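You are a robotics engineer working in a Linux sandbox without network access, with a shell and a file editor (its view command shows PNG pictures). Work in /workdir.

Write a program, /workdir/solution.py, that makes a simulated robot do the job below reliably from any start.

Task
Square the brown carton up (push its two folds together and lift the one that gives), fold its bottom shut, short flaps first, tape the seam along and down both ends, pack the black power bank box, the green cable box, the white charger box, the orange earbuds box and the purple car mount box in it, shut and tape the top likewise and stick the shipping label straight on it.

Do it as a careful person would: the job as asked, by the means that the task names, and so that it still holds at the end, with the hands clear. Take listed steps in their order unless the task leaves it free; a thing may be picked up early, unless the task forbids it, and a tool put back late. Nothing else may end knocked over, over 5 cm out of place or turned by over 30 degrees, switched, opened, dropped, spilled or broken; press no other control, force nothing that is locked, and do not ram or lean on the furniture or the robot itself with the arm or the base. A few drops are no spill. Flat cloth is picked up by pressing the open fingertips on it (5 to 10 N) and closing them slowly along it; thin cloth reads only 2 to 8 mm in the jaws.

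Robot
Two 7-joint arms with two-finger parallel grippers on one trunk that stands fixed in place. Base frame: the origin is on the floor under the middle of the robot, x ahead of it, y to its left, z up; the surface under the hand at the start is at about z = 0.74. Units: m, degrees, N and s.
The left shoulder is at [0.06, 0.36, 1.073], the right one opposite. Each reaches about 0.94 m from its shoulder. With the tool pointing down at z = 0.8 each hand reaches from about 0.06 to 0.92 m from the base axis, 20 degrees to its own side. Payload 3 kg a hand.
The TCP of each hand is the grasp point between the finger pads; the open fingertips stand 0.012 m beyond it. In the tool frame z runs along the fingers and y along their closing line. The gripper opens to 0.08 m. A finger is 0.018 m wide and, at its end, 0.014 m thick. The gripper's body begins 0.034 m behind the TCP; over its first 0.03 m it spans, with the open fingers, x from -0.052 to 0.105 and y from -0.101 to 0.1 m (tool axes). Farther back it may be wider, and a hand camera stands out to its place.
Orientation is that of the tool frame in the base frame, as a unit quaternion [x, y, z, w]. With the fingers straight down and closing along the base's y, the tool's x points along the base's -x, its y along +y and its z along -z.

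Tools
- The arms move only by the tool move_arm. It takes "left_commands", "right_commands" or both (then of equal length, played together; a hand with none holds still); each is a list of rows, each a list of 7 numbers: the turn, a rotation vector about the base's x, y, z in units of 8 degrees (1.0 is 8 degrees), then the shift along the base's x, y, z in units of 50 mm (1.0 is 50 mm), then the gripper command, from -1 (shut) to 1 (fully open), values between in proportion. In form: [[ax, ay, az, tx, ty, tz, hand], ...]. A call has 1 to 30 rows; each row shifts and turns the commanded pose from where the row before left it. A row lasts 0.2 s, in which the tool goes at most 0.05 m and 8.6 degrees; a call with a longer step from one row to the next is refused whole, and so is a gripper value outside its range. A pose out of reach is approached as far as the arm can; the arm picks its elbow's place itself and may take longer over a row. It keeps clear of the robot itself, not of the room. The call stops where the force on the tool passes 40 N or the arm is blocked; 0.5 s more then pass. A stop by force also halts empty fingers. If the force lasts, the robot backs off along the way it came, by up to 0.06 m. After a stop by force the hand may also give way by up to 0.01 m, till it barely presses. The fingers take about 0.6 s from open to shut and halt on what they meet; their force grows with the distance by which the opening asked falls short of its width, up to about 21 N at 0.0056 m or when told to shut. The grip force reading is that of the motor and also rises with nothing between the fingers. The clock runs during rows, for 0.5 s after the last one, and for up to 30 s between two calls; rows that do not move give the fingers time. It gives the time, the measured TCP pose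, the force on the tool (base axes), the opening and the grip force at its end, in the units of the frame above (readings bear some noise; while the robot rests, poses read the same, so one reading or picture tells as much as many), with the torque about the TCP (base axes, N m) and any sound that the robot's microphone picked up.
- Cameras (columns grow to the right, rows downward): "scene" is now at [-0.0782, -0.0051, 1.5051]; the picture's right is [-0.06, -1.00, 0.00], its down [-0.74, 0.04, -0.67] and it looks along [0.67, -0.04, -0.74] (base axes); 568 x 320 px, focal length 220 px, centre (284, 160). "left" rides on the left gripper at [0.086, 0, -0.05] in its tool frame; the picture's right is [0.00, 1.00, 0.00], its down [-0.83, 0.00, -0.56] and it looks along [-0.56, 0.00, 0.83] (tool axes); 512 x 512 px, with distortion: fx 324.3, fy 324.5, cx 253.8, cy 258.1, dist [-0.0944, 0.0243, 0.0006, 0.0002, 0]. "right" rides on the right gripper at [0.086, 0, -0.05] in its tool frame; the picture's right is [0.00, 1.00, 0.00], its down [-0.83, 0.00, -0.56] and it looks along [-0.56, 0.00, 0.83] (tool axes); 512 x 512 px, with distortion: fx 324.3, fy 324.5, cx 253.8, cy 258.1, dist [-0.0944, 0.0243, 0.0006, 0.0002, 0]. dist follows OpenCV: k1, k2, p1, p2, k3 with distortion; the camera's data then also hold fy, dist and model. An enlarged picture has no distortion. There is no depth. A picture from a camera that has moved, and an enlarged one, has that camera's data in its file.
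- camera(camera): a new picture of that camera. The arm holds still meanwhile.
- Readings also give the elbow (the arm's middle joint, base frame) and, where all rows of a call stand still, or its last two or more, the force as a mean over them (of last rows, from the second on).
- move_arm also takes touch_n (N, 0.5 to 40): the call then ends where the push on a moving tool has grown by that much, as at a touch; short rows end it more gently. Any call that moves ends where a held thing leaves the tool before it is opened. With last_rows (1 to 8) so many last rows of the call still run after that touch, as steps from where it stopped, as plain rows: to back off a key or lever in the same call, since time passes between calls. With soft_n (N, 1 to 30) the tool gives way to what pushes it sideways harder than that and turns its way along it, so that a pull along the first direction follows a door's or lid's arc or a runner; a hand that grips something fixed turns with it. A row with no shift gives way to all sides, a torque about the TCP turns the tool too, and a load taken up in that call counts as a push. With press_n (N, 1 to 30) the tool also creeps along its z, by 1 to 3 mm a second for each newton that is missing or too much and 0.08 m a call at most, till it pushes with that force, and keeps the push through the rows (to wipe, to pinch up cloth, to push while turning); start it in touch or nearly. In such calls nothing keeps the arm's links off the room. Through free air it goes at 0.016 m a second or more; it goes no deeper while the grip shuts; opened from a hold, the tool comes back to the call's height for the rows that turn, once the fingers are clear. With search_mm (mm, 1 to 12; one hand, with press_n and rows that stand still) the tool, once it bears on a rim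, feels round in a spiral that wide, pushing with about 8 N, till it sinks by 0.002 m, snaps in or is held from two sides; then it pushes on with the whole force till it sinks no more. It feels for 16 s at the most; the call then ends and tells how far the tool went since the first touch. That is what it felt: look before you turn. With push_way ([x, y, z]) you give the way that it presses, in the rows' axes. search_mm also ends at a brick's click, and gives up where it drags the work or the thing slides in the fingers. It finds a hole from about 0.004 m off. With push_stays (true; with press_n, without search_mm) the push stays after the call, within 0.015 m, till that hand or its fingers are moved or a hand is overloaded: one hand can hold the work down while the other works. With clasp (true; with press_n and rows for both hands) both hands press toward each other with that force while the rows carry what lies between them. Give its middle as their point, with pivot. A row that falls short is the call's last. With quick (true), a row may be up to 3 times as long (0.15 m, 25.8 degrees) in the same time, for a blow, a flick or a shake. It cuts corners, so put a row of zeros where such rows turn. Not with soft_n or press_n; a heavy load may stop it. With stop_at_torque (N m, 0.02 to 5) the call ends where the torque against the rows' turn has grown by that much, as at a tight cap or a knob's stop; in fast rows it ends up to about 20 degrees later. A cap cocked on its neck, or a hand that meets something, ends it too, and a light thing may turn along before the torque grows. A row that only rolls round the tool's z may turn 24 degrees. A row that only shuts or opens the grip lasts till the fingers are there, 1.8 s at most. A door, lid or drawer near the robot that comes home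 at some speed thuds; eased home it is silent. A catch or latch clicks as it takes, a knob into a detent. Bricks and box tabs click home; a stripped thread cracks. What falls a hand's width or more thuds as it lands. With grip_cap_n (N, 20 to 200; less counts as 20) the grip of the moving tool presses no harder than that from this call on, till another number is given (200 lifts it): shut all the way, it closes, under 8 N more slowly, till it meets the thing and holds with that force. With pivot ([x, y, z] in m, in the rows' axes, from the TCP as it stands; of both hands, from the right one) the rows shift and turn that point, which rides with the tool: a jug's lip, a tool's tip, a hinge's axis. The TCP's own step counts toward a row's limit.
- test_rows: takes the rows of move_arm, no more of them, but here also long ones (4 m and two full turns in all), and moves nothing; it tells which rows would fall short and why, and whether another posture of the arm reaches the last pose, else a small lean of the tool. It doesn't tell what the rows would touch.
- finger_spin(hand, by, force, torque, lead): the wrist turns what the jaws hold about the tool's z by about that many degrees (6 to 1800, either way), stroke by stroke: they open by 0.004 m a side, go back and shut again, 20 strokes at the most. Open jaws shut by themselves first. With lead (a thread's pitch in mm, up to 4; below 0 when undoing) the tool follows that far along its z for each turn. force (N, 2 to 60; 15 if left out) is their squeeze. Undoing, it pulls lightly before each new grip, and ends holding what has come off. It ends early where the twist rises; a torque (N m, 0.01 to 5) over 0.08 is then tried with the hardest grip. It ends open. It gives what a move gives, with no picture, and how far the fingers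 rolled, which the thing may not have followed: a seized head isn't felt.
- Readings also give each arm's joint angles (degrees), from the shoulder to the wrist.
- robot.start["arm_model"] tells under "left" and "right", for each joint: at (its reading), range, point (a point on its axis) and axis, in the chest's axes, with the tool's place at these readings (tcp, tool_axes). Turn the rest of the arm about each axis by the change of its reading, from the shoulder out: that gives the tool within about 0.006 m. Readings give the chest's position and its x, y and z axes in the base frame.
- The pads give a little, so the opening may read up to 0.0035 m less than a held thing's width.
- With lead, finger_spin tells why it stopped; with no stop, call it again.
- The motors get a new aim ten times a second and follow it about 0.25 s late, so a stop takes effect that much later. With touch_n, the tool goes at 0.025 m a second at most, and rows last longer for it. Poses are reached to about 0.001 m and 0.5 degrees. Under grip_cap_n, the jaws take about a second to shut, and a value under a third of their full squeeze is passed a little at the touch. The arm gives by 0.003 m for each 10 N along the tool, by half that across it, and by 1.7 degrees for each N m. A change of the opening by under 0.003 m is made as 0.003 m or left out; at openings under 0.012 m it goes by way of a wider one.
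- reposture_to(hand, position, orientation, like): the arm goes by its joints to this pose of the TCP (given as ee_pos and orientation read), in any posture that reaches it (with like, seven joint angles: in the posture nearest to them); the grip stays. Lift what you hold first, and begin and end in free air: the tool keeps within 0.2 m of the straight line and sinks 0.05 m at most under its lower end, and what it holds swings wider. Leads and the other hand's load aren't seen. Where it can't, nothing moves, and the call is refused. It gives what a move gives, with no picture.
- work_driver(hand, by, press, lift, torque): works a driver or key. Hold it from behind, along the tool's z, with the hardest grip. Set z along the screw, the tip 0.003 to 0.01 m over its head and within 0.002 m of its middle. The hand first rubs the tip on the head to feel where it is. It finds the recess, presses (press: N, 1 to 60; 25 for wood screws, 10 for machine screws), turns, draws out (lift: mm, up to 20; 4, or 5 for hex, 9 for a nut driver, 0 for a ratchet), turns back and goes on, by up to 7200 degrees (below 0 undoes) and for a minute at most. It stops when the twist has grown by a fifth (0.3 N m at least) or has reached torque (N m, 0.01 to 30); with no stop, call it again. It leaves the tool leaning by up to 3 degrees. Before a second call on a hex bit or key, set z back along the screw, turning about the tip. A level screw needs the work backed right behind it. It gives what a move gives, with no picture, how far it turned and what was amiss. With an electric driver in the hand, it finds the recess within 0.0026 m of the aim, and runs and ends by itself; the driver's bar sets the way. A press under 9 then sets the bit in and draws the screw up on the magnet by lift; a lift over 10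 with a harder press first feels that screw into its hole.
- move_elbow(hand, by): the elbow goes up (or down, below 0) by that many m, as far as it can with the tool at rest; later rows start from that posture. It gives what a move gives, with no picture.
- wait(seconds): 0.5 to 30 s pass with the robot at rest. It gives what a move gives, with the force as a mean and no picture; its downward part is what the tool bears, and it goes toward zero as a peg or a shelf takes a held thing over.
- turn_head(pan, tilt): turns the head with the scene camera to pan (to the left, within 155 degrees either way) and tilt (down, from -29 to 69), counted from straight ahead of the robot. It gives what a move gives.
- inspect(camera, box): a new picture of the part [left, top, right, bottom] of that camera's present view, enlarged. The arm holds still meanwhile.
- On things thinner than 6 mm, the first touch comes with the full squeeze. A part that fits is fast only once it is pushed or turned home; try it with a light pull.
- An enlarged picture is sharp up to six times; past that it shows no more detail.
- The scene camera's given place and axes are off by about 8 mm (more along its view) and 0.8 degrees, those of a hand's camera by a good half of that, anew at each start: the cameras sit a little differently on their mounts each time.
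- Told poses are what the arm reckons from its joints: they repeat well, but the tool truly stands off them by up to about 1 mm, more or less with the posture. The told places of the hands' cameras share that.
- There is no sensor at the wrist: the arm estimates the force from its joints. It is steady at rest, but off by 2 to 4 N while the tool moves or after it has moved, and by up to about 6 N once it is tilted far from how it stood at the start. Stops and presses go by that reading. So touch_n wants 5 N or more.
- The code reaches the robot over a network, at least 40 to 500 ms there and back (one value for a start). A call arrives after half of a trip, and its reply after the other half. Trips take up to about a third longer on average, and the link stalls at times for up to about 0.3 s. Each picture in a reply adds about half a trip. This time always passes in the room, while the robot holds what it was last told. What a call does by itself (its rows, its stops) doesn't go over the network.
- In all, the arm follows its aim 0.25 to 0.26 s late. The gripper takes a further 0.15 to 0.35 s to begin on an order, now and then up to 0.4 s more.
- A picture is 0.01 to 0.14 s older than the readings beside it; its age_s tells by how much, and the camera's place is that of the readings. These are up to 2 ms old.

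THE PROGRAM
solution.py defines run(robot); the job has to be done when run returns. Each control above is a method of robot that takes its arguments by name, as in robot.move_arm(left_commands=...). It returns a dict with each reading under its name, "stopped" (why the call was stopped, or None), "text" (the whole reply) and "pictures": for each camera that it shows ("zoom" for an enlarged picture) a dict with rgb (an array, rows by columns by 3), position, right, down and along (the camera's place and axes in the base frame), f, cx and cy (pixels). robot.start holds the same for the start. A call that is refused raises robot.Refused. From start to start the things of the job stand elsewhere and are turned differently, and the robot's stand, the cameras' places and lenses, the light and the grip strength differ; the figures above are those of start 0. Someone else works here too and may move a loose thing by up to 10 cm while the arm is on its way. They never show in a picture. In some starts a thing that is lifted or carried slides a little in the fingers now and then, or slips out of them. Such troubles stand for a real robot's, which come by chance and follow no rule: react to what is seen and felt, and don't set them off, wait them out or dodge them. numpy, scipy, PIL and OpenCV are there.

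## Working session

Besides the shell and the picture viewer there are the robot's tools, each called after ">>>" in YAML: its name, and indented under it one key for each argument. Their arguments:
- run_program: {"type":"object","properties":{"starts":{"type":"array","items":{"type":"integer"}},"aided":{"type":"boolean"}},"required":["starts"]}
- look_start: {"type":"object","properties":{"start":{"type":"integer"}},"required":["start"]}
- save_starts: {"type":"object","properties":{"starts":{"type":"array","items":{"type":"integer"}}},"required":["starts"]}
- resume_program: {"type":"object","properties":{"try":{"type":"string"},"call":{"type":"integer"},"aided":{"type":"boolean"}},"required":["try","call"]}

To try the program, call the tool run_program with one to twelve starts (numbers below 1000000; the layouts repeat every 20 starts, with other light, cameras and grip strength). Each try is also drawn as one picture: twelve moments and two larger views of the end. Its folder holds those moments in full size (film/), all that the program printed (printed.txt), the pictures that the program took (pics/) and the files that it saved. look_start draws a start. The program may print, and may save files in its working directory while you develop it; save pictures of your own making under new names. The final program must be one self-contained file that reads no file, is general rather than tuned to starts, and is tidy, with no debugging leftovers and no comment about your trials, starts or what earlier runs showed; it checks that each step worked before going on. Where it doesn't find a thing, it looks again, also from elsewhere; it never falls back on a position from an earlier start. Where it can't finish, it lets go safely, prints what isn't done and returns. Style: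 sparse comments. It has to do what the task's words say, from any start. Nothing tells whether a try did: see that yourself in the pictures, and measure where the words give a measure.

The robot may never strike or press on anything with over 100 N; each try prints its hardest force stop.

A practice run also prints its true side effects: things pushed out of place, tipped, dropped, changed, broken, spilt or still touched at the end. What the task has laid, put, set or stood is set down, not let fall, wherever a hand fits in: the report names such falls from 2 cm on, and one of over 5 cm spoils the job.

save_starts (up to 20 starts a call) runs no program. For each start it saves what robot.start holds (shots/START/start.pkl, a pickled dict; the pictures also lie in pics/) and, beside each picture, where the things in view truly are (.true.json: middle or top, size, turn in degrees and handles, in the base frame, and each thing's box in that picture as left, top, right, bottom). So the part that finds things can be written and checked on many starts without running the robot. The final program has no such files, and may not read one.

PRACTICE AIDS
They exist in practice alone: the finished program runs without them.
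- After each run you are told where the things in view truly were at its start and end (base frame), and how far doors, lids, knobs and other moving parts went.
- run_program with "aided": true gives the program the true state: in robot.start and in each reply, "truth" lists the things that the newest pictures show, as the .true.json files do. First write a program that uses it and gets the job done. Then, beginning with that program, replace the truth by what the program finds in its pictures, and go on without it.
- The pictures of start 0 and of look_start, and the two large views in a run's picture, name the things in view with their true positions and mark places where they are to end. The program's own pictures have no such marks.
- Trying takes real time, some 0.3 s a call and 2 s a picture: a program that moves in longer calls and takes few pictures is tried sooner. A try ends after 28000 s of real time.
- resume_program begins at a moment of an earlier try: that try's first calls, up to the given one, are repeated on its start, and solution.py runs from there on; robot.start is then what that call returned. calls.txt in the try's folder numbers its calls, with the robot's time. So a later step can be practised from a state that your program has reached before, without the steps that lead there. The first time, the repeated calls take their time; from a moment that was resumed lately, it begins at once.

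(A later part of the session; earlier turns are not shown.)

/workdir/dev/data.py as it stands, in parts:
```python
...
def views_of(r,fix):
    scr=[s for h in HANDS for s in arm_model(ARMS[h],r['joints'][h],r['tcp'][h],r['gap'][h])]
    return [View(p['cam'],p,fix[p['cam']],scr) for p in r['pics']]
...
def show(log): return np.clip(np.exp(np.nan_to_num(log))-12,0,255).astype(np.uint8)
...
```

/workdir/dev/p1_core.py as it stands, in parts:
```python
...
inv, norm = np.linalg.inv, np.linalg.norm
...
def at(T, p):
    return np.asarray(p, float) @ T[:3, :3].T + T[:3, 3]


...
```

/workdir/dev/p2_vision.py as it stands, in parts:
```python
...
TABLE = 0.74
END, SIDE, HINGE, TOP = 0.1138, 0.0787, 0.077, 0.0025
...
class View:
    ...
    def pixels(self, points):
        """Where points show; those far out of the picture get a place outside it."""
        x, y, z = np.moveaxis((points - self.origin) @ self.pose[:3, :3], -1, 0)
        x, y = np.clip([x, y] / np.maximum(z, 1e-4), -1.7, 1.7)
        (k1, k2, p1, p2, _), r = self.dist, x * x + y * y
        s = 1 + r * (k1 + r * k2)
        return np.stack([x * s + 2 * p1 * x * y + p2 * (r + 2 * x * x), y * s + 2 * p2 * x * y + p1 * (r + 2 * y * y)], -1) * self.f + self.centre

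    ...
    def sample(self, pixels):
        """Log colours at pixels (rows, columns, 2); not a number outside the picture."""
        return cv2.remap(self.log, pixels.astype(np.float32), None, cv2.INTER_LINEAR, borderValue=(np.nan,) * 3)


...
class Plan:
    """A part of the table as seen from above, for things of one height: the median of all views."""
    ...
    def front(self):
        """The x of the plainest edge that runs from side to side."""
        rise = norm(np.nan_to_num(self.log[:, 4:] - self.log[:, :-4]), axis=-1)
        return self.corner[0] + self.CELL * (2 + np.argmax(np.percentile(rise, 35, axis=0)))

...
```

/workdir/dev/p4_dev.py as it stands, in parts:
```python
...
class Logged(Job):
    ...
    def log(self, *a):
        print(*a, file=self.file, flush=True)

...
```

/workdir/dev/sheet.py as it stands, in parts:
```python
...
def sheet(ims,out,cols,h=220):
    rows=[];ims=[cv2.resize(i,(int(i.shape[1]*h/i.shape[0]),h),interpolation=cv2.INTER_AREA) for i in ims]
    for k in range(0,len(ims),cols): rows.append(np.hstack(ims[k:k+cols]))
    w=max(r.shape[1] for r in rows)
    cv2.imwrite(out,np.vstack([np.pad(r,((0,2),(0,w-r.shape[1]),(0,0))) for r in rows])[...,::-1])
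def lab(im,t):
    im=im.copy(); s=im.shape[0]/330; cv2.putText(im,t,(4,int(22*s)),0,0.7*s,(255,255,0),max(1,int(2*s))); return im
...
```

```bash
cd /workdir; cat > tmp/d92.py <<'EOF'
import sys,pickle,glob,os,time; sys.path.insert(0,'/workdir/dev')
from data import *
def load(run,pat): return [dict(pickle.load(open(f,'rb')),file=f) for f in sorted(glob.glob(f'{run}/rec_{pat}.pkl'))]
def last_fix(run): return load(run,'02[2-9]_*')[0]['fix']
def stock(run):
    R=[r for r in load(run,'0[012]*') if r['stage']=='survey']; fix=last_fix(run); t={}
    for r in R: t.update(r['truth'])
    return [v for r in R for v in views_of(r,fix)],t
def pics(run,pat,out,cols=3,w=520):
    ims=[lab(cv2.resize(p['rgb'],(w,int(w*p['rgb'].shape[0]/p['rgb'].shape[1]))),os.path.basename(r['file'])[4:-4]+' '+p['cam']) for r in load(run,pat) for p in r['pics']]
    sheet(ims,out,cols)
EOF
cat dev/sheet.py; cat > tmp/e1.py <<'EOF'
from d92 import *
ims=[]
for run in sorted(glob.glob('/workdir/runs/092_*')):
    views,t=stock(run); x=t['picking mat']['centre'][0]
    P=Plan(views,TABLE,(x-.33,x-.14),(-.45,.5))
    rise = norm(np.nan_to_num(P.log[:, 4:] - P.log[:, :-4]), axis=-1); pr=np.percentile(rise,35,axis=0)
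    print(run[-3:],round(x,3),round(P.front()-.002-x,3),np.round(pr[::2],2))
    ims.append(lab(cv2.resize(show(P.log),None,fx=1.6,fy=1.6),run[-3:]))
sheet(ims,'/workdir/tmp/e1.png',12)
EOF
cd tmp && python3 e1.py
```

```text
import sys,pickle,glob,cv2,numpy as np
def sheet(ims,out,cols,h=220):
    rows=[];ims=[cv2.resize(i,(int(i.shape[1]*h/i.shape[0]),h),interpolation=cv2.INTER_AREA) for i in ims]
    for k in range(0,len(ims),cols): rows.append(np.hstack(ims[k:k+cols]))
    w=max(r.shape[1] for r in rows)
    cv2.imwrite(out,np.vstack([np.pad(r,((0,2),(0,w-r.shape[1]),(0,0))) for r in rows])[...,::-1])
def lab(im,t):
    im=im.copy(); s=im.shape[0]/330; cv2.putText(im,t,(4,int(22*s)),0,0.7*s,(255,255,0),max(1,int(2*s))); return im
if __name__=='__main__':
    ims=[]
    for f in sys.argv[4:]:
        r=pickle.load(open(f,'rb'))
        for p in r['pics']: ims.append(lab(p['rgb'],f"{r['stage']} {r['tag']} {p['cam'][0]}"))
    sheet(ims,sys.argv[1],int(sys.argv[2]),int(sys.argv[3]))
102 0.635 -0.207 [0.03 0.05 0.06 0.08 0.07 0.05 0.07 0.04 0.06 0.07 0.06 0.07 0.08 0.08 0.07 0.09 0.08 0.09 0.1  0.13 0.14 0.13 0.05 0.49 1.1  0.66 0.07 0.04 0.07 0.08 0.08 0.1  0.17 0.11 0.09 0.08 0.05 0.03]
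103 0.583 -0.205 [0.05 0.07 0.05 0.1  0.04 0.04 0.05 0.03 0.04 0.04 0.06 0.06 0.06 0.07 0.07 0.04 0.06 0.05 0.06 0.08 0.07 0.06 0.06 0.08 0.77 0.88 0.07 0.05 0.04 0.07 0.09 0.1  0.09 0.05 0.05 0.05 0.05 0.04]
104 0.685 -0.205 [0.06 0.07 0.07 0.09 0.06 0.08 0.09 0.08 0.08 0.11 0.11 0.09 0.06 0.06 0.07 0.07 0.13 0.14 0.07 0.05 0.09 0.09 0.1  0.3  0.93 0.76 0.08 0.04 0.07 0.08 0.07 0.1  0.16 0.12 0.1  0.09 0.09 0.03]
106 0.689 -0.21 [0.04 0.06 0.06 0.07 0.07 0.07 0.06 0.08 0.1  0.12 0.1  0.06 0.06 0.08 0.09 0.12 0.12 0.07 0.07 0.09 0.1  0.08 0.17 0.64 0.52 0.1  0.05 0.07 0.05 0.05 0.04 0.04 0.03 0.03 0.04 0.03 0.03 0.03]
107 0.63 -0.202 [0.03 0.05 0.06 0.07 0.07 0.07 0.04 0.06 0.05 0.05 0.06 0.07 0.06 0.08 0.06 0.07 0.07 0.07 0.12 0.12 0.13 0.12 0.14 0.09 0.55 1.09 0.63 0.06 0.04 0.06 0.09 0.07 0.09 0.12 0.11 0.12 0.06 0.09]
109 0.582 -0.202 [0.06 0.07 0.08 0.05 0.07 0.06 0.05 0.05 0.05 0.06 0.07 0.07 0.05 0.05 0.05 0.05 0.06 0.05 0.07 0.09 0.08 0.08 0.07 0.07 0.5  0.89 0.23 0.06 0.06 0.07 0.07 0.07 0.07 0.06 0.03 0.04 0.05 0.05]
110 0.522 -0.19 [0.03 0.03 0.03 0.04 0.06 0.26 0.23 0.36 0.11 0.07 0.05 0.07 0.07 0.06 0.07 0.06 0.05 0.05 0.05 0.05 0.07 0.07 0.06 0.08 0.04 0.06 0.15 0.69 0.43 0.08 0.06 0.08 0.06 0.07 0.04 0.04 0.04 0.03]
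111 0.635 -0.207 [0.04 0.07 0.07 0.08 0.06 0.06 0.06 0.06 0.07 0.06 0.07 0.07 0.06 0.07 0.07 0.07 0.06 0.08 0.09 0.13 0.12 0.15 0.09 0.35 0.94 0.63 0.09 0.04 0.06 0.07 0.09 0.13 0.17 0.17 0.1  0.09 0.07 0.03]
115 0.635 -0.205 [0.05 0.07 0.06 0.09 0.09 0.05 0.05 0.05 0.07 0.07 0.08 0.08 0.09 0.08 0.07 0.1  0.11 0.12 0.1  0.09 0.08 0.09 0.08 0.17 0.83 0.72 0.09 0.05 0.07 0.09 0.12 0.13 0.1  0.12 0.06 0.03 0.03 0.02]
116 0.485 -0.205 [0.36 0.27 0.05 0.02 0.02 0.03 0.03 0.03 0.03 0.02 0.03 0.1  0.39 0.21 0.19 0.07 0.1  0.21 0.07 0.09 0.06 0.07 0.09 0.22 0.65 0.44 0.08 0.04 0.06 0.07 0.1  0.12 0.17 0.08 0.09 0.04 0.03 0.03]
118 0.69 -0.212 [0.04 0.08 0.05 0.07 0.08 0.09 0.08 0.07 0.08 0.1  0.1  0.05 0.06 0.08 0.08 0.15 0.17 0.07 0.09 0.09 0.07 0.1  0.58 1.13 0.32 0.06 0.03 0.06 0.06 0.09 0.06 0.07 0.06 0.09 0.06 0.04 0.04 0.06]
119 0.53 -0.307 [0.03 0.03 0.05 0.21 0.86 0.31 0.1  0.07 0.1  0.07 0.06 0.07 0.07 0.09 0.06 0.07 0.04 0.05 0.06 0.05 0.04 0.04 0.05 0.07 0.1  0.56 0.39 0.07 0.05 0.07 0.1  0.09 0.09 0.05 0.03 0.04 0.03 0.03]
```

View /workdir/tmp/e1.png

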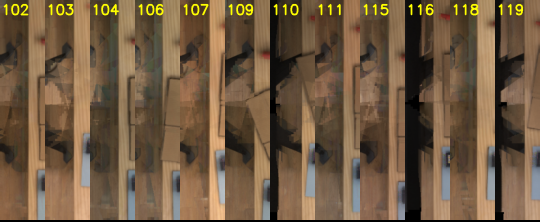

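```bash
cd /workdir; head -20 runs/092_start104/log.txt | tail -12| cut -c1-200; W=260 dev/lg 092_start104 21 46; echo; W=260 dev/lg 092_start109 21 60
```

```text
   stock flat [0.655,0.14] -0 s0.62 err [0,0] -0.5 t0
   stock tape [0.68,-0.235] 10 s0.82 err [0,0] 0.1 t0
   stock label [0.673,-0.394] -0 s0.92 err [-1,1] -0.1 t0
   stock black [0.585,0.35] -2 s1.53 err [0,0] 0.1 t0
   stock green [0.67,0.46] -2 s1.53 err [0,0] 0.1 t0
   stock white [0.704,0.35] 0 s1.44 err [1,0] 0.2 t0
   stock orange [0.785,0.459] 0 s1.37 err [0,-1] 0.1 t0
   stock purple [0.8,0.35] 2 s1.05 err [0,0] 0.0 t0
   stock 0.4807860233326804 0.2895326546449102
===== square_up  #21 21:51:55
===== open_blank  #21 21:51:55
#22 t53 centre_blank:941 | l [0.655,0.186,0.863] e[0,0,1] 0d F[-0.4,-1.0,-1.4] g40.1 q[16,28,1,112,-1,40,-74] | r [0.652,-0.054,0.865] e[-1,0,0] 0d F[0.1,0.9,-0.3] g40.1 q[34,35,-8,100,6,45,-66] 
#22 t53 centre_blank:941 | l [0.655,0.186,0.863] e[0,0,1] 0d F[-0.4,-1.0,-1.4] g40.1 q[16,28,1,112,-1,40,-74] | r [0.652,-0.054,0.865] e[-1,0,0] 0d F[0.1,0.9,-0.3] g40.1 q[34,35,-8,100,6,45,-66] 
   saw flat [0.654,0.14] -0 s0.50 err [-1,0] -0.2 t0 
#26 t56 centre_blank:946 | l [0.655,0.185,0.774] e[0,0,0] 0d F[-0.4,1.2,0.3] g40.1 q[16,39,1,110,-1,31,-73] | r [0.654,-0.054,0.778] e[1,0,0] 0d F[-0.3,-0.1,0.5] g40.1 q[34,45,-7,98,8,38,-68] 
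#27 t57 centre_blank:947 | l [0.655,0.186,0.762] e[0,1,3] 0d F[0.1,1.1,5.8] g40.1 | r [0.653,-0.054,0.765] e[0,1,3] 0d F[-2.0,0.8,7.3] g39.8 
#28 t59 centre_blank:948 | l [0.612,0.187,0.762] e[1,0,3] 0d F[4.4,0.7,5.7] g39.6 | r [0.612,-0.054,0.765] e[1,0,3] 0d F[3.1,-0.5,5.1] g39.6 
#29 t60 centre_blank:949 | l [0.61,0.186,0.862] e[-1,0,0] 0d F[-1.1,-1.2,-0.4] g40.1 q[17,23,1,122,0,35,-72] | r [0.61,-0.054,0.864] e[-1,0,0] 0d F[0.1,0.1,0.8] g40.1 q[36,30,-7,110,6,41,-64] 
   saw flat [0.612,0.141] 0 s0.52 err [-1,0] 0.2 t0 
#33 t64 open_blank:969 | l [0.603,0.269,0.765] e[1,0,0] 0d F[0.7,1.6,0.2] g40.1 q[9,32,0,125,0,23,-80] | r [0.604,-0.134,0.768] e[1,-1,0] 0d F[1.1,0.9,-0.6] g40.1 q[34,37,-10,115,2,31,-67] 
#34 t66 open_blank:970 | l [0.602,0.261,0.753] e[0,3,0] 0d F[1.3,5.7,0.9] g40.1 | r [0.604,-0.125,0.755] e[0,-2,0] 0d F[-0.9,-8.5,1.4] g40.1 
#35 t68 open_blank:973 | l [0.602,0.261,0.753] e[0,3,0] 0d F[1.3,5.7,1.2] g40.1 | r [0.604,-0.125,0.755] e[0,-2,0] 0d F[-1.0,-9.2,1.6] g40.1 
#36 t70 open_blank:974 | l [0.602,0.258,0.802] e[0,6,0] 0d F[0.5,10.7,0.6] g40.1 | r [0.603,-0.128,0.775] e[0,-6,-2] 1d F[-1.0,-13.4,-2.1] g40.1 
   extra {'stopped': 'stopped in row 6 (right hand): the force on the tool passed its limit at 40 N (the readings are from after the stop); the commanded pose is now the me'}
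#37 t72 open_blank:977 | l [0.601,0.254,0.816] e[-1,36,-118] 37d F[-0.2,1.5,1.4] g40.1 q[13,25,-1,126,0,28,-79] | r [0.603,-0.119,0.802] e[0,-163,-86] 25d F[-0.7,-5.0,-1.8] g40.1 q[32,33,-7,117,7,32,-71] 
   !! open_blank Stuck('stopped in row 6 (right hand): the force on the tool passed its limit at 40 N (the readings are from after the stop); the commanded pose is now the measured one') 
#38 t74 feel:277 | l [0.602,0.254,0.847] e[1,0,0] 0d F[0.6,1.8,-0.6] g40.1 
#39 t76 feel:277 | r [0.603,-0.119,0.832] e[0,-1,0] 0d F[-0.4,-4.6,-2.6] g40.1 
   !! #40 heard thud, thud, thud, thud
#40 t81 park:260 | l [0.42,0.378,1.131] e[0,-2,1] 0d F[0.5,-0.3,0.1] g40.1 q[-4,-36,1,144,1,72,-4] | r [0.42,-0.379,1.13] e[0,1,1] 0d F[-0.4,0.5,0.4] g40.1 q[10,-37,-11,144,-7,72,3] thud, thud, thud, thud
#41 repose right [-12, -36, 8, 144, 5, 72, -8] [-12, -36, 8, 144, 5, 72, -8] None
===== open_blank  #41 21:53:32
#42 t87 centre_blank:941 | l [0.613,0.185,0.862] e[1,0,0] 0d F[0.6,-0.7,-0.1] g40.1 q[10,23,8,121,-5,36,-68] | r [0.613,-0.054,0.864] e[0,0,-1] 0d F[1.9,0.6,1.5] g40.1 q[9,32,21,108,-17,42,-51] 
   saw flat [0.612,0.141] 0 s0.28 err [352,-152] -24.8 t170 
   !! open_blank Stuck('the flat carton is not in sight') 

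#22 t50 centre_blank:941 | l [0.569,0.216,0.862] e[0,-1,0] 0d F[0.9,-1.1,2.5] g39.9 q[37,18,-20,132,12,32,-104] | r [0.483,-0.008,0.865] e[1,0,0] 0d F[-1.3,0.3,-0.3] g39.9 q[49,19,-9,127,5,34,-32] 
   saw flat [0.553,0.175] -21 s0.51 err [0,0] -0.2 t0 
#26 t53 centre_blank:946 | l [0.57,0.217,0.774] e[1,0,0] 0d F[-0.1,1.5,-1.6] g39.9 q[32,30,-14,129,18,23,-108] | r [0.482,-0.007,0.778] e[0,-1,0] 0d F[0.2,-1.1,0.9] g39.9 q[46,31,-6,126,8,24,-35] 
#27 t55 centre_blank:947 | l [0.569,0.217,0.762] e[0,0,3] 0d F[-2.8,0.3,7.0] g39.9 | r [0.483,-0.006,0.765] e[0,1,3] 0d F[-1.8,0.1,5.4] g39.9 
#28 t57 centre_blank:948 | l [0.511,0.232,0.762] e[1,0,3] 0d F[3.3,-2.2,6.5] g39.9 | r [0.511,-0.006,0.764] e[1,2,2] 0d F[-2.1,1.5,5.6] g39.9 
#29 t59 centre_blank:949 | l [0.509,0.232,0.862] e[-1,0,0] 0d F[-0.3,-2.2,0.1] g39.9 q[45,10,-28,144,11,28,-82] | r [0.51,-0.008,0.865] e[0,0,0] 0d F[-0.2,1.5,-1.6] g39.9 q[41,22,-3,123,2,35,-53] 
   saw flat [0.511,0.188] 0 s0.53 err [-1,1] 0.1 t0 
#33 t62 open_blank:969 | l [0.501,0.316,0.766] e[0,0,0] 0d F[0.3,-0.2,-1.6] g39.9 q[29,24,-17,145,30,13,-106] | r [0.501,-0.086,0.767] e[0,0,0] 0d F[0.1,0.2,1.3] g39.9 q[39,30,-6,129,-5,25,-52] 
#34 t64 open_blank:970 | l [0.501,0.308,0.754] e[0,2,1] 0d F[-0.9,7.9,2.4] g39.9 | r [0.502,-0.079,0.755] e[0,-3,-1] 0d F[0.5,-7.5,0.7] g39.9 
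#35 t67 open_blank:974 | l [0.501,0.3,0.803] e[0,-1,0] 0d F[-0.1,1.6,1.1] g39.9 | r [0.501,-0.075,0.777] e[0,0,0] 0d F[1.1,-0.5,-1.0] g39.9 
   !! open_blank Stuck('the fingers slid off the folds') 
#36 t69 feel:277 | l [0.501,0.3,0.833] e[0,0,0] 0d F[0.7,0.7,0.4] g39.9 
#37 t70 feel:277 | r [0.502,-0.073,0.807] e[0,0,0] 0d F[0.3,-0.4,-1.7] g39.9 
#38 t76 park:260 | l [0.421,0.38,1.13] e[1,0,0] 0d F[-0.9,2.3,0.7] g39.9 q[15,-37,-15,144,-9,72,6] | r [0.421,-0.38,1.13] e[1,0,0] 0d F[0.4,0.1,0.2] g39.9 q[11,-36,-12,144,-7,72,4] 
#39 repose left [-12, -36, 8, 144, 5, 72, -8] [-12, -36, 8, 144, 5, 72, -8] None
#40 repose right [-12, -36, 8, 144, 5, 72, -8] [-12, -36, 7, 144, 5, 72, -8] None
===== open_blank  #40 21:53:48
#41 t84 centre_blank:941 | l [0.511,0.234,0.862] e[0,1,0] 0d F[-0.5,0.4,-0.3] g39.9 q[7,9,8,144,-3,27,-72] | r [0.511,-0.007,0.865] e[0,0,0] 0d F[0.5,-0.3,0.4] g39.9 q[14,24,24,122,-16,37,-41] 
   saw flat [0.511,0.194] -0 s0.54 err [-1,1] -0.0 t0 
#45 t86 centre_blank:946 | l [0.509,0.239,0.774] e[-1,0,0] 0d F[-0.3,-1.2,-0.2] g39.9 q[9,23,5,142,-8,15,-69] | r [0.51,-0.001,0.777] e[0,0,0] 0d F[0.7,-1.2,1.2] g39.9 q[18,36,19,119,-23,28,-36] 
#46 t88 centre_blank:947 | l [0.511,0.238,0.762] e[1,-1,3] 0d F[-1.1,1.0,8.7] g39.9 | r [0.511,-0.002,0.765] e[0,0,3] 0d F[-2.5,-0.2,6.7] g39.9 
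#47 t90 centre_blank:948 | l [0.512,0.233,0.762] e[2,1,3] 0d F[0.8,4.9,8.1] g39.9 | r [0.511,-0.006,0.765] e[1,1,3] 0d F[-0.6,3.4,5.0] g39.9 
#48 t91 centre_blank:949 | l [0.511,0.232,0.862] e[1,0,0] 0d F[0.5,0.6,1.1] g39.9 q[6,9,10,144,-4,27,-72] | r [0.51,-0.008,0.865] e[0,0,0] 0d F[0.2,1.2,-2.9] g39.9 q[13,24,25,122,-16,37,-41] 
   saw flat [0.511,0.189] -0 s0.52 err [-1,1] -0.2 t0 
#52 t94 open_blank:969 | l [0.501,0.317,0.766] e[0,0,0] 0d F[-1.2,0.6,-0.4] g39.9 q[0,23,4,146,-7,12,-80] | r [0.5,-0.085,0.767] e[0,0,0] 0d F[-0.8,-0.5,1.2] g39.9 q[15,31,15,128,-28,28,-35] 
#53 t96 open_blank:970 | l [0.502,0.309,0.753] e[0,2,0] 0d F[1.5,7.5,1.1] g40.1 | r [0.5,-0.077,0.755] e[0,-2,0] 0d F[-0.4,-7.6,1.1] g39.9 
#54 t99 open_blank:974 | l [0.501,0.306,0.802] e[0,5,-1] 1d F[1.4,12.7,0.9] g40.1 | r [0.5,-0.08,0.775] e[0,-6,-2] 1d F[-0.3,-13.5,-2.5] g39.9 
#56 t109 open_blank:977 | l [0.502,0.269,0.936] e[1,3,2] 0d F[0.6,5.3,1.6] g39.9 | r [0.5,0.091,0.886] e[-1,-2,-1] 0d F[-1.3,-7.8,-2.1] g39.9 
#57 t112 open_blank:979 | l [0.502,0.27,0.965] e[0,1,0] 0d F[1.3,1.2,2.6] g39.9 | r [0.5,0.052,0.772] e[-1,0,-1] 0d F[-1.1,-1.2,0.6] g39.9 
#58 t114 open_blank:980 | l [0.501,0.32,0.965] e[0,0,0] 0d F[1.3,-0.8,0.6] g39.9 | r [0.5,0.022,0.772] e[-1,0,0] 0d F[-0.7,0.5,-0.3] g39.9 
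#59 t116 open_blank:981 | l [0.501,0.359,0.985] e[0,0,0] 0d F[0.0,0.4,-1.1] g39.9 q[-18,-12,18,145,5,46,-94] | r [0.499,0.011,0.911] e[-2,0,-2] 0d F[-2.1,-0.2,-1.6] g39.9 q[-35,41,68,137,-5,8,-64] 
   tube [-0.     -0.0007] 0.2
```

```bash
cd /workdir; for s in 102 103 106 107 110 111 115 116 118; do echo "== $s"; grep "open_blank:" runs/092_start$s/log.txt | tail -6 | head -4 | sed -e 's/e\[[-0-9,]*\] [0-9]d //g' | cut -c1-170; done
```

```text
== 102
#35 t75 open_blank:973 | l [0.549,0.263,0.753] F[-0.5,8.7,1.2] g40.0 | r [0.551,-0.124,0.756] F[2.0,-8.2,2.4] g40.0 
#36 t78 open_blank:974 | l [0.549,0.26,0.802] F[-0.5,15.4,0.5] g40.0 | r [0.551,-0.126,0.775] F[1.5,-14.3,0.0] g40.0 
#38 t88 open_blank:977 | l [0.55,0.223,0.936] F[-0.7,8.2,1.4] g40.0 | r [0.551,0.043,0.887] F[0.9,-6.6,-0.2] g40.0 
#39 t92 open_blank:979 | l [0.55,0.224,0.966] F[-1.3,2.8,3.2] g40.0 | r [0.55,0.005,0.773] F[0.1,-0.8,2.5] g40.0 
== 103
#34 t62 open_blank:970 | l [0.501,0.106,0.753] F[-1.4,7.2,2.6] g40.0 | r [0.501,-0.281,0.755] F[-0.1,-8.1,1.3] g40.0 
#35 t65 open_blank:974 | l [0.502,0.103,0.801] F[-0.2,14.4,-0.5] g40.0 | r [0.501,-0.283,0.775] F[0.0,-14.3,-3.7] g40.0 
#37 t75 open_blank:977 | l [0.503,0.066,0.936] F[0.0,6.1,0.1] g40.0 | r [0.502,-0.113,0.887] F[-0.1,-8.7,-3.5] g40.0 
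#38 t78 open_blank:979 | l [0.501,0.067,0.965] F[-0.6,0.5,1.6] g40.0 | r [0.501,-0.152,0.772] F[-0.2,-0.3,-1.6] g40.0 
== 106
#35 t79 open_blank:973 | l [0.599,0.267,0.754] F[-0.6,6.0,0.3] g39.9 | r [0.601,-0.12,0.755] F[0.6,-9.1,0.4] g39.9 
#36 t82 open_blank:974 | l [0.599,0.264,0.802] F[0.2,11.7,-0.4] g39.9 | r [0.602,-0.122,0.775] F[0.4,-14.3,-5.6] g39.9 
#38 t92 open_blank:977 | l [0.6,0.227,0.936] F[0.6,4.8,0.9] g39.9 | r [0.6,0.047,0.887] F[0.7,-7.1,-2.7] g39.9 
#39 t96 open_blank:979 | l [0.599,0.228,0.966] F[-0.2,-0.2,3.3] g39.9 | r [0.6,0.009,0.772] F[-0.4,-4.1,-3.1] g39.9 
== 107
#36 t63 open_blank:973 | l [0.549,0.172,0.754] F[0.6,9.8,-0.3] g40.1 | r [0.549,-0.215,0.755] F[0.9,-8.7,1.0] g40.1 
#37 t66 open_blank:974 | l [0.55,0.169,0.801] F[0.6,14.2,0.1] g40.1 | r [0.549,-0.216,0.776] F[-0.9,-13.9,-2.3] g40.1 
#39 t76 open_blank:977 | l [0.55,0.132,0.936] F[-0.2,7.7,0.5] g40.1 | r [0.55,-0.047,0.887] F[-0.6,-6.3,-3.8] g40.1 
#40 t79 open_blank:979 | l [0.55,0.132,0.966] F[-0.6,1.2,2.1] g40.1 | r [0.549,-0.086,0.772] F[-2.2,-0.1,-2.1] g40.1 
== 110
#34 t59 open_blank:970 | l [0.453,0.155,0.753] F[-1.6,8.6,0.4] g40.0 | r [0.451,-0.232,0.755] F[0.5,-8.6,0.5] g40.0 
#35 t62 open_blank:974 | l [0.453,0.153,0.801] F[-0.7,14.2,0.0] g40.0 | r [0.45,-0.234,0.776] F[0.4,-17.0,-3.0] g40.0 
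#37 t72 open_blank:977 | l [0.454,0.114,0.936] F[-0.5,9.2,0.7] g40.0 | r [0.451,-0.064,0.886] F[-0.5,-8.6,-1.7] g40.0 
#38 t75 open_blank:979 | l [0.453,0.115,0.965] F[-0.3,1.4,1.7] g40.0 | r [0.452,-0.102,0.772] F[-0.5,-1.4,2.5] g40.0 
== 111
#36 t67 open_blank:973 | l [0.55,0.214,0.753] F[0.8,9.8,1.8] g40.0 | r [0.552,-0.173,0.755] F[1.1,-8.9,2.2] g40.0 
#37 t70 open_blank:974 | l [0.55,0.211,0.802] F[-0.5,16.3,1.4] g40.0 | r [0.552,-0.176,0.775] F[1.7,-17.2,-2.3] g40.0 
#39 t80 open_blank:977 | l [0.551,0.174,0.936] F[1.6,5.7,2.9] g40.0 | r [0.552,-0.006,0.887] F[0.5,-4.7,-1.0] g40.0 
#40 t83 open_blank:979 | l [0.55,0.174,0.965] F[-0.7,1.4,3.4] g40.0 | r [0.552,-0.045,0.772] F[1.7,-1.7,0.8] g40.0 
== 115
#35 t68 open_blank:973 | l [0.551,0.314,0.754] F[0.5,6.8,-0.2] g40.0 | r [0.556,-0.073,0.755] F[0.3,-8.0,1.7] g40.0 
#36 t71 open_blank:974 | l [0.551,0.31,0.803] F[0.7,13.7,-0.1] g39.9 | r [0.555,-0.076,0.774] F[0.0,-13.0,-3.4] g40.0 
#38 t81 open_blank:977 | l [0.551,0.273,0.937] F[-0.2,7.2,0.0] g40.0 | r [0.554,0.094,0.886] F[0.3,-5.5,-1.7] g40.0 
#39 t84 open_blank:979 | l [0.551,0.275,0.965] F[1.0,1.6,0.5] g40.1 | r [0.553,0.056,0.772] F[0.2,-1.0,-0.2] g40.0 
== 116
#35 t68 open_blank:973 | l [0.399,0.161,0.753] F[-0.5,9.8,0.3] g40.0 | r [0.401,-0.224,0.755] F[0.3,-9.3,0.5] g40.0 
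#36 t71 open_blank:974 | l [0.399,0.158,0.801] F[-0.7,18.9,0.5] g40.0 | r [0.401,-0.226,0.775] F[-0.6,-18.5,-2.6] g40.0 
#38 t81 open_blank:977 | l [0.4,0.12,0.936] F[0.1,7.6,1.2] g40.0 | r [0.402,-0.056,0.886] F[-0.8,-8.1,-1.5] g40.0 
#39 t84 open_blank:979 | l [0.399,0.122,0.965] F[-0.6,2.1,0.5] g40.0 | r [0.401,-0.097,0.772] F[-1.5,-1.4,1.2] g40.0 
== 118
#34 t71 open_blank:970 | l [0.603,0.162,0.753] F[0.5,7.0,0.4] g40.0 | r [0.6,-0.225,0.756] F[-1.0,-8.8,1.0] g40.0 
#35 t74 open_blank:974 | l [0.603,0.16,0.802] F[0.1,12.9,-1.1] g40.0 | r [0.6,-0.227,0.776] F[1.0,-14.2,-3.1] g40.0 
#37 t85 open_blank:977 | l [0.603,0.122,0.937] F[1.0,7.6,-0.8] g40.0 | r [0.601,-0.057,0.887] F[-1.5,-6.4,-2.2] g40.0 
#38 t88 open_blank:979 | l [0.603,0.123,0.966] F[2.6,2.0,2.2] g40.0 | r [0.6,-0.096,0.772] F[-1.7,-4.3,0.9] g40.0 
```

```bash
cd /workdir; awk '/===== tape_far_end/{n++} n==1' runs/092_start109/log.txt | grep -v "^      mark" | sed -e 's/ q\[[-0-9,]*\]//g' | cut -c1-170 | head -62; ls runs/092_start109 | grep tape
```

```text
===== tape_far_end  #126 22:00:52
#127 t240 tape_far_end:1181 | r [0.817,0.006,0.981] e[0,0,0] 0d F[1.5,0.9,0.8] g22.1 N17.9 
#128 t241 tape_far_end:1184 | r [0.801,0.009,0.982] e[1,0,1] 1d F[3.1,-0.8,0.5] g22.3 
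#129 t242 tape_far_end:1184 | r [0.801,0.01,0.982] e[0,0,1] 1d F[2.7,-0.7,-0.3] g22.7 
#130 t244 tape_far_end:1189 | r [0.801,0.009,0.999] e[0,0,0] 1d F[3.1,-0.6,-0.4] g23.1 
#131 t246 tape_far_end:1191 | r [0.801,0.009,0.982] e[0,0,1] 1d F[3.4,-1.1,-0.5] g23.5 
#132 t247 tape_far_end:1189 | r [0.801,0.01,0.999] e[0,0,0] 1d F[3.0,-0.2,-2.2] g23.7 
#133 t249 tape_far_end:1191 | r [0.801,0.009,0.982] e[0,0,1] 1d F[3.2,0.0,1.1] g24.1 
#134 t251 tape_far_end:1189 | r [0.801,0.01,0.999] e[0,1,0] 1d F[2.7,-0.6,-1.4] g24.1 
#135 t253 tape_far_end:1191 | r [0.802,0.009,0.982] e[1,0,1] 1d F[3.3,-0.5,1.1] g24.6 rip
#136 t256 tape_far_end:1192 | r [0.79,0.012,1.057] e[0,1,1] 0d F[0.5,-0.7,-0.5] g25.2 
#137 t261 tape_far_end:1193 | r [0.733,0.023,1.117] e[0,1,1] 0d F[1.0,0.4,-1.6] g22.1 
   held [-72.3, -16.5, 4.3] -17.3 true [-68.3, -16.6, 2.8] -16.4
#140 t263 tape_far_end:1197 | r [0.736,0.022,1.107] e[0,0,0] 0d F[-0.2,-0.4,2.2] g22.1 
#141 t265 tape_far_end:1198 | r [0.718,0.025,1.109] e[0,0,1] 1d F[0.4,-0.8,6.1] g22.1 snap, rip
#142 t268 tape_far_end:1198 | r [0.651,0.038,1.116] e[0,1,1] 1d F[-0.3,0.4,6.1] g22.3 rip, rip
#143 t270 tape_far_end:1199 | r [0.651,0.038,1.131] e[0,0,0] 0d F[-2.1,-0.5,0.6] g22.1 
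===== make_room  #143 22:02:57
#144 t271 press_seam:1205 | l [0.444,0.082,0.942] e[0,1,-1] 0d F[-0.2,-0.7,-0.9] g19.9 
#145 t273 press_seam:1206 | l [0.444,0.082,0.942] e[0,0,0] 0d F[-0.1,0.0,0.0] g60.1 
#146 t274 bear:282 | l [0.444,0.08,0.931] e[0,-1,2] 1d F[-0.8,2.1,6.3] g59.8 
#147 t276 bear:288 | l [0.444,0.08,0.931] e[0,-1,4] 1d F[-1.3,1.3,9.1] g59.8 
#148 t277 bear:288 | l [0.444,0.08,0.931] e[0,-1,5] 1d F[-2.2,1.9,11.9] g59.8 
#149 t280 slide:1212 | l [0.55,0.069,0.931] e[0,-1,5] 1d F[-2.4,0.4,12.5] g60.1 | r [0.761,0.066,1.13] e[0,0,0] 0d F[-2.0,1.1,1.4] g22.1 
#150 t282 make_room:1222 | l [0.551,0.2,0.966] e[1,0,1] 1d F[0.8,1.1,0.2] g60.1 
#151 t287 make_room:1223 | l [0.59,0.206,0.973] e[0,1,0] 1d F[-0.3,1.4,-1.1] g69.9 
   carton [0.619,0.069] -0.8 flaps [91,91,88,91] looks 3 err [-2,0] 0.2 true [90,90,90,90] 
#155 t290 make_room:1225 | l [0.62,0.134,0.948] e[0,-1,0] 0d F[0.8,-1.5,0.4] g69.9 
#156 t291 bear:282 | l [0.62,0.135,0.934] e[0,0,1] 0d F[-0.8,-1.5,2.2] g69.9 
#157 t293 bear:288 | l [0.62,0.135,0.933] e[0,1,4] 0d F[-3.0,-1.1,8.6] g69.9 
#158 t294 bear:288 | l [0.62,0.135,0.933] e[0,1,5] 0d F[-4.0,-0.9,13.5] g69.9 
   held [-71.4, -16.5, 3.9] -16.7 true [-69.0, -17.2, 3.1] -17.5
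===== tape_near_end  #160 22:04:13
#161 t296 tape_near_end:1231 | r [0.78,0.064,1.116] e[0,1,1] 1d F[0.6,-0.8,6.4] g22.1 rip
#162 t302 tape_near_end:1232 | r [0.644,0.066,1.109] e[0,1,1] 1d F[-0.7,-1.9,4.1] g22.5 rip, rip, rip
#164 t310 tape_near_end:1233 | r [0.498,0.069,1.136] e[-1,1,1] 1d F[-0.9,-1.0,1.7] g23.3 rip
#165 t315 tape_near_end:1234 | r [0.39,0.07,1.094] e[-1,2,0] 0d F[-0.4,-1.0,0.4] g24.6 
#166 t320 tape_near_end:1235 | r [0.314,0.072,1.002] e[0,3,0] 1d F[-2.4,-2.3,0.9] g25.2 
#167 t323 tape_near_end:1238 | r [0.296,0.072,0.989] e[-1,2,0] 1d F[-2.9,-1.7,-0.9] g26.0 
#168 t324 tape_near_end:1239 | r [0.302,0.072,0.983] e[-1,2,0] 1d F[-3.3,-1.5,0.0] g26.2 rip
#169 t326 tape_near_end:1240 | r [0.322,0.072,0.987] e[-1,2,0] 1d F[-2.9,-1.6,-1.4] g26.2 
#170 t328 tape_near_end:1242 | r [0.347,0.071,1.015] e[-1,2,0] 1d F[-2.9,-1.4,0.4] g26.2 
#171 t330 tape_near_end:1242 | r [0.362,0.071,1.027] e[-1,2,0] 1d F[-3.2,-2.1,0.3] g26.5 
#172 t332 tape_near_end:1242 | r [0.374,0.071,1.036] e[0,2,0] 1d F[-3.9,-1.7,0.5] g26.5 snap
#173 t334 tape_near_end:1244 | r [0.375,0.071,1.151] e[0,2,0] 1d F[-0.2,-1.7,1.5] g24.6 N24.1 
===== stow_gun  #173 22:06:22
#174 t336 feel:277 | r [0.374,0.071,1.165] e[-1,0,0] 1d F[0.0,0.1,-1.7] g23.7 
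#175 t337 return_gun:1144 | r [0.374,0.071,1.165] e[-1,0,0] 1d F[0.0,0.1,-1.7] g23.7 N28.0 
#176 t340 return_gun:1145 | r [0.473,-0.08,1.196] e[0,1,0] 1d F[0.0,0.2,-1.5] g23.1 
#177 t344 carry:1103 | r [0.497,-0.216,0.861] e[0,0,1] 1d F[2.2,-0.2,3.0] g21.8 N30.2 
#178 t346 return_gun:1147 | r [0.496,-0.217,0.82] e[0,0,0] 0d F[-0.5,-1.4,1.4] g21.8 
#179 t348 feel:277 | r [0.496,-0.216,0.78] e[-1,0,0] 1d F[-0.3,-0.1,2.8] g21.8 
#180 t350 return_gun:1150 | r [0.496,-0.216,0.778] e[-1,0,-2] 1d F[0.7,-0.6,2.2] g50.0 
#181 t352 return_gun:1151 | r [0.496,-0.217,0.878] e[0,0,-2] 1d F[0.3,0.2,0.2] g50.0 
   saw tape [0.567,-0.196] 4 s0.80 err [0,0] -0.5 t0 
#184 t355 park:260 | r [0.42,-0.38,1.13] e[0,0,0] 0d F[0.6,-1.3,0.5] g50.0 
#185 repose right [-12, -36, 8, 144, 5, 72, -8] [-12, -36, 8, 144, 5, 72, -8] None
#186 t359 feel:277 | l [0.62,0.148,0.961] e[-1,0,1] 0d F[-1.2,-0.7,0.0] g69.9 
#187 t364 park:260 | l [0.42,0.38,1.13] e[0,0,1] 0d F[-0.3,0.0,0.0] g69.9 
#188 repose left [-12, -36, 8, 144, 5, 72, -8] [-13, -36, 8, 144, 5, 72, -8] None
   carton [0.619,0.07] -0.3 flaps [54,90,87,87] looks 3 err [-2,1] -0.3 true [90,None,90,None] 
#192 t373 see_tape:842 | l [0.716,0.19,0.998] e[1,1,1] 0d F[-1.0,0.7,0.6] g69.9 
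rec_192_see_tape.pkl
```

```bash
cd /workdir; for s in 102 103 104 106 107 109 110 111 115 116 118 119; do echo "== $s: $(grep -E '   held|   tape' runs/092_start$s/log.txt | sed -e 's/ true.*//; s/-16.5, //; s/   held//' | tr '\n' ' ' | cut -c1-420)"; done; awk '/===== tape_far_end/{n++} n==1' runs/092_start109/log.txt | grep -v "^      mark" | sed -e 's/ q\[[-0-9,]*\]//g' | cut -c1-170 | sed -n 63,80p
```

```text
== 102:  [-46.9, 3.2] -11.4  [-46.0, 2.4] -11.5  [-48.3, 2.4] -10.6  [-49.8, 2.9] -10.4    tape xxxxxxxxxxxxx   [-44.9, 3.1] -12.6  [-44.9, 2.3] -12.5  [-49.4, 3.1] -10.7  [-50.8, 3.0] -11.2    tape xxxxxxxxxxxxx  
== 103:  [-35.2, 1.6] -14.7  [-35.2, 1.2] -14.8  [-39.5, 2.4] -11.8  [-37.3, 0.7] -11.6    tape xxxxxxxxxxxxx   [-35.0, 2.7] -14.7 
== 104: 
== 106:  [-34.8, 3.1] -8.5  [-33.3, 2.2] -9.3  [-38.2, 1.9] -7.7  [-36.0, 2.1] -6.9    tape xxxxxxxxxxxxx   [-36.8, 3.5] -11.7  [-33.3, 1.1] -11.4    tape xxx.....x.... !!  [-41.1, 4.6] -3.1  [-41.0, 4.6] -8.7  [-44.1, 3.6] -9.1  [-43.5, 2.8] -11.4    tape xxxxxxxxx..xx !!  [-37.5, 4.1] -9.9  [-35.7, 2.8] -10.7  [-35.3, 1.0] -9.3    tape xxxxxxxxx..xx !! 
== 107:  [-33.7, 0.5] -8.7  [-34.3, -0.2] -8.3  [-35.1, 1.0] -8.1  [-35.0, 0.2] -7.6    tape xxxxxxxxxxxxx   [-32.7, 0.1] -8.6  [-32.6, 1.6] -9.7  [-36.6, 1.2] -7.3  [-33.3, -0.0] -7.2    tape xxxxxxxxxxxxx  
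== 109:  [-49.5, 2.1] 25.6  [-65.6, 4.8] -17.1  [-65.0, 4.8] -17.0  [-72.3, 4.3] -17.3  [-71.4, 3.9] -16.7    tape xxxxxxxxxxx.. !!  [-44.9, 1.9] 1.0  [-45.3, 2.5] -9.3  [-44.6, 4.5] -18.7  [-44.8, 6.0] -17.9  [-43.5, 6.3] -16.9  [-46.1, 1.7] 2.1  [-46.1, 2.4] -10.3  [-42.3, 5.5] -18.3 
== 110:  [-36.7, 3.3] -17.6  [-35.0, 0.9] -17.0  [-36.6, 2.0] -14.5  [-38.1, 1.1] -14.3    tape xxxxxxxxxxxxx   [-36.5, 3.6] -17.3  [-33.8, 0.7] -17.0    tape xx......x.... !!  [-33.6, 1.6] -9.1  [-31.0, -0.5] -8.3  [-37.9, 1.5] -6.2    tape xxxxxxxxx..xx !!  [-34.4, 1.4] -8.8  [-32.3, -0.6] -9.1  [-36.2, 3.2] -6.5    tape xxxxxxxxx..xx !! 
== 111:  [-40.9, 3.4] -14.7  [-41.5, 4.1] -15.2  [-46.1, 3.7] -12.9  [-43.7, 2.4] -13.1    tape xxxxxxxxxxxxx   [-41.6, 4.0] -14.3  [-41.6, 2.6] -13.7  [-47.7, 4.4] -11.2  [-47.0, 2.6] -13.1    tape xxxxxxxxxxxxx  
== 115:  [-42.0, 5.3] -13.8  [-42.2, 5.4] -13.3  [-46.8, 5.8] -13.6  [-45.2, 4.6] -12.4    tape xxxxxxxxxxxxx   [-37.8, 3.6] -7.8  [-37.4, 1.6] -6.6  [-43.8, 3.8] -7.8  [-39.9, 2.8] -7.0    tape xxxxxxxxxxxxx  
== 116:  [-44.5, -1.1] -15.1  [-41.0, -2.4] -13.7  [-45.7, -4.0] -13.9  [-46.9, -2.0] -13.3    tape xxxxxxxxxxxxx   [-42.8, -2.5] -16.6  [-41.3, -3.9] -16.1  [-41.3, -0.9] -13.9  [-43.7, -1.9] -15.3    tape xxxxxxxxxxxxx  
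== 118:  [-38.4, 2.5] -15.7  [-37.0, 0.5] -16.4  [-38.3, 0.4] -12.7  [-41.1, -0.4] -12.9    tape xxxxxxxxxxxxx   [-38.3, 3.4] -13.8  [-38.5, 2.4] -14.3    tape xx....xxx.... !!  [-40.5, 2.8] -17.2  [-39.5, 2.9] -17.4    tape xx......x.... !!  [-39.0, 3.2] -18.5  [-54.9, 0.4] -6.6 
== 119:  [-33.4, 0.6] -10.2  [-33.5, 0.6] -10.5  [-35.5, 0.5] -8.6 
#194 t380 park:260 | l [0.42,0.38,1.129] e[0,0,-1] 0d F[1.7,-0.7,-0.4] g69.9 
   tape xxxxxxxxxxx.. !!
#195 t383 press_seam:1205 | l [0.549,0.07,0.943] e[0,0,0] 0d F[-0.1,1.1,-0.1] g69.9 
#196 t385 press_seam:1206 | l [0.549,0.071,0.943] e[0,0,0] 0d F[0.0,0.1,0.1] g60.1 
#197 t386 bear:282 | l [0.549,0.07,0.931] e[0,-1,2] 0d F[-1.7,-0.7,4.6] g59.8 
#198 t387 bear:288 | l [0.549,0.07,0.931] e[0,-1,5] 0d F[-3.5,0.1,8.7] g59.8 
#199 t389 bear:288 | l [0.549,0.07,0.931] e[0,-1,6] 0d F[-4.0,-0.8,10.8] g59.8 
#200 t392 slide:1212 | l [0.431,0.077,0.925] e[0,0,0] 1d F[-1.2,-0.3,0.4] g60.1 
   carton [0.638,0.068] -1.5 flaps [91,91,91,90] looks 4 err [-2,2] -0.5 true [90,90,90,None] !! moved 0.137 9
===== take_gun  #204 22:08:35
#205 t400 park:260 | r [0.421,-0.379,1.131] e[1,1,1] 0d F[0.9,0.8,-1.6] g50.0 
#206 t404 seize:905 | r [0.535,-0.216,0.848] e[0,-1,0] 1d F[0.2,-0.3,1.3] g55.0 
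   saw tape [0.566,-0.196] 4 s0.80 err [-1,0] -0.7 t0 
#209 t406 seize:908 | r [0.535,-0.215,0.82] e[0,0,0] 0d F[0.5,0.4,0.4] g55.0 
#210 t408 feel:277 | r [0.535,-0.215,0.77] e[0,0,0] 0d F[0.0,0.6,1.3] g55.0 
   still tape [0.566,-0.196] 4 s0.80 err [-1,0] -0.7 t0 
#213 t411 seize:910 | r [0.535,-0.214,0.772] e[0,1,2] 1d F[-1.8,1.8,4.3] g23.3 N30.0 
#214 t413 lift_gun:1112 | r [0.535,-0.215,0.85] e[0,0,0] 1d F[0.1,-0.6,-4.8] g21.8 
```

View /workdir/runs/092_start102/film.png

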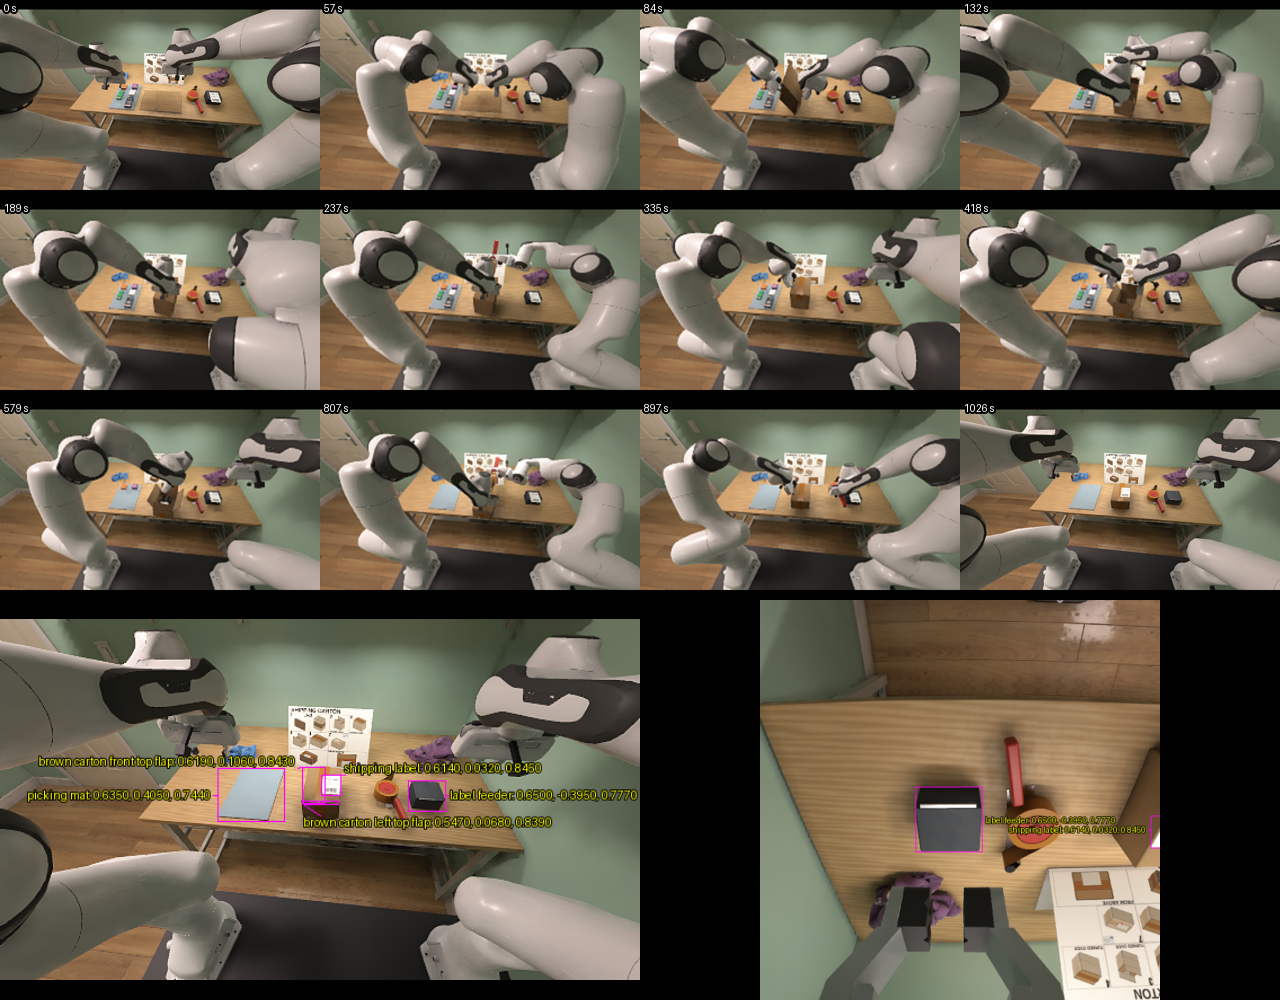

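```bash
cd /workdir; cat > tmp/tapes.py <<'EOF'
from d92 import *
def face(v,K,kind):
    s=0.001
    if kind=='top':
        x,y=np.meshgrid(np.arange(.125,-.125,-s*1.5),np.arange(.09,-.09,-s),indexing='ij'); P=np.dstack([x,y,0*x+.003])
    else:
        z,y=np.meshgrid(np.arange(.01,-.11,-s),np.arange(.09,-.09,-s),indexing='ij'); P=np.dstack([0*z+(END if kind=='far' else -END),y,z])
    return show(v.sample(v.pixels(at(K,P))))
def tape_sets(run):
    files=sorted(glob.glob(run+'/rec_*.pkl'))
    for i,f in enumerate(files):
        if f.endswith('see_tape.pkl'):
            b=pickle.load(open(f,'rb')); j=i-1
            while not any(p['cam']=='left' for p in pickle.load(open(files[j],'rb'))['pics']): j-=1
            a=pickle.load(open(files[j],'rb'))
            yield os.path.basename(f)[4:7],b['guess'],views_of(a,a['fix']),views_of(b,b['fix']),a,b
if __name__=='__main__':
    ims=[]
    for run in sys.argv[2:]:
        for n,K,va,vb,a,b in tape_sets('/workdir/runs/'+run):
            im=np.vstack([face(vb[0],K,'far')[::-1],face(va[2],K,'top'),face(va[2],K,'near')])
            im=np.clip(im*(200/np.percentile(im,97)),0,255).astype(np.uint8)
            ims.append(lab(im,run[-3:]+'.'+n))
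    sheet(ims,sys.argv[1],9,340)
EOF
cd tmp && python3 tapes.py t1.png 092_start102 092_start107 092_start111 092_start115 092_start116 092_start109 092_start106 092_start110 092_start118 092_start103
```

```text
(no output)
```

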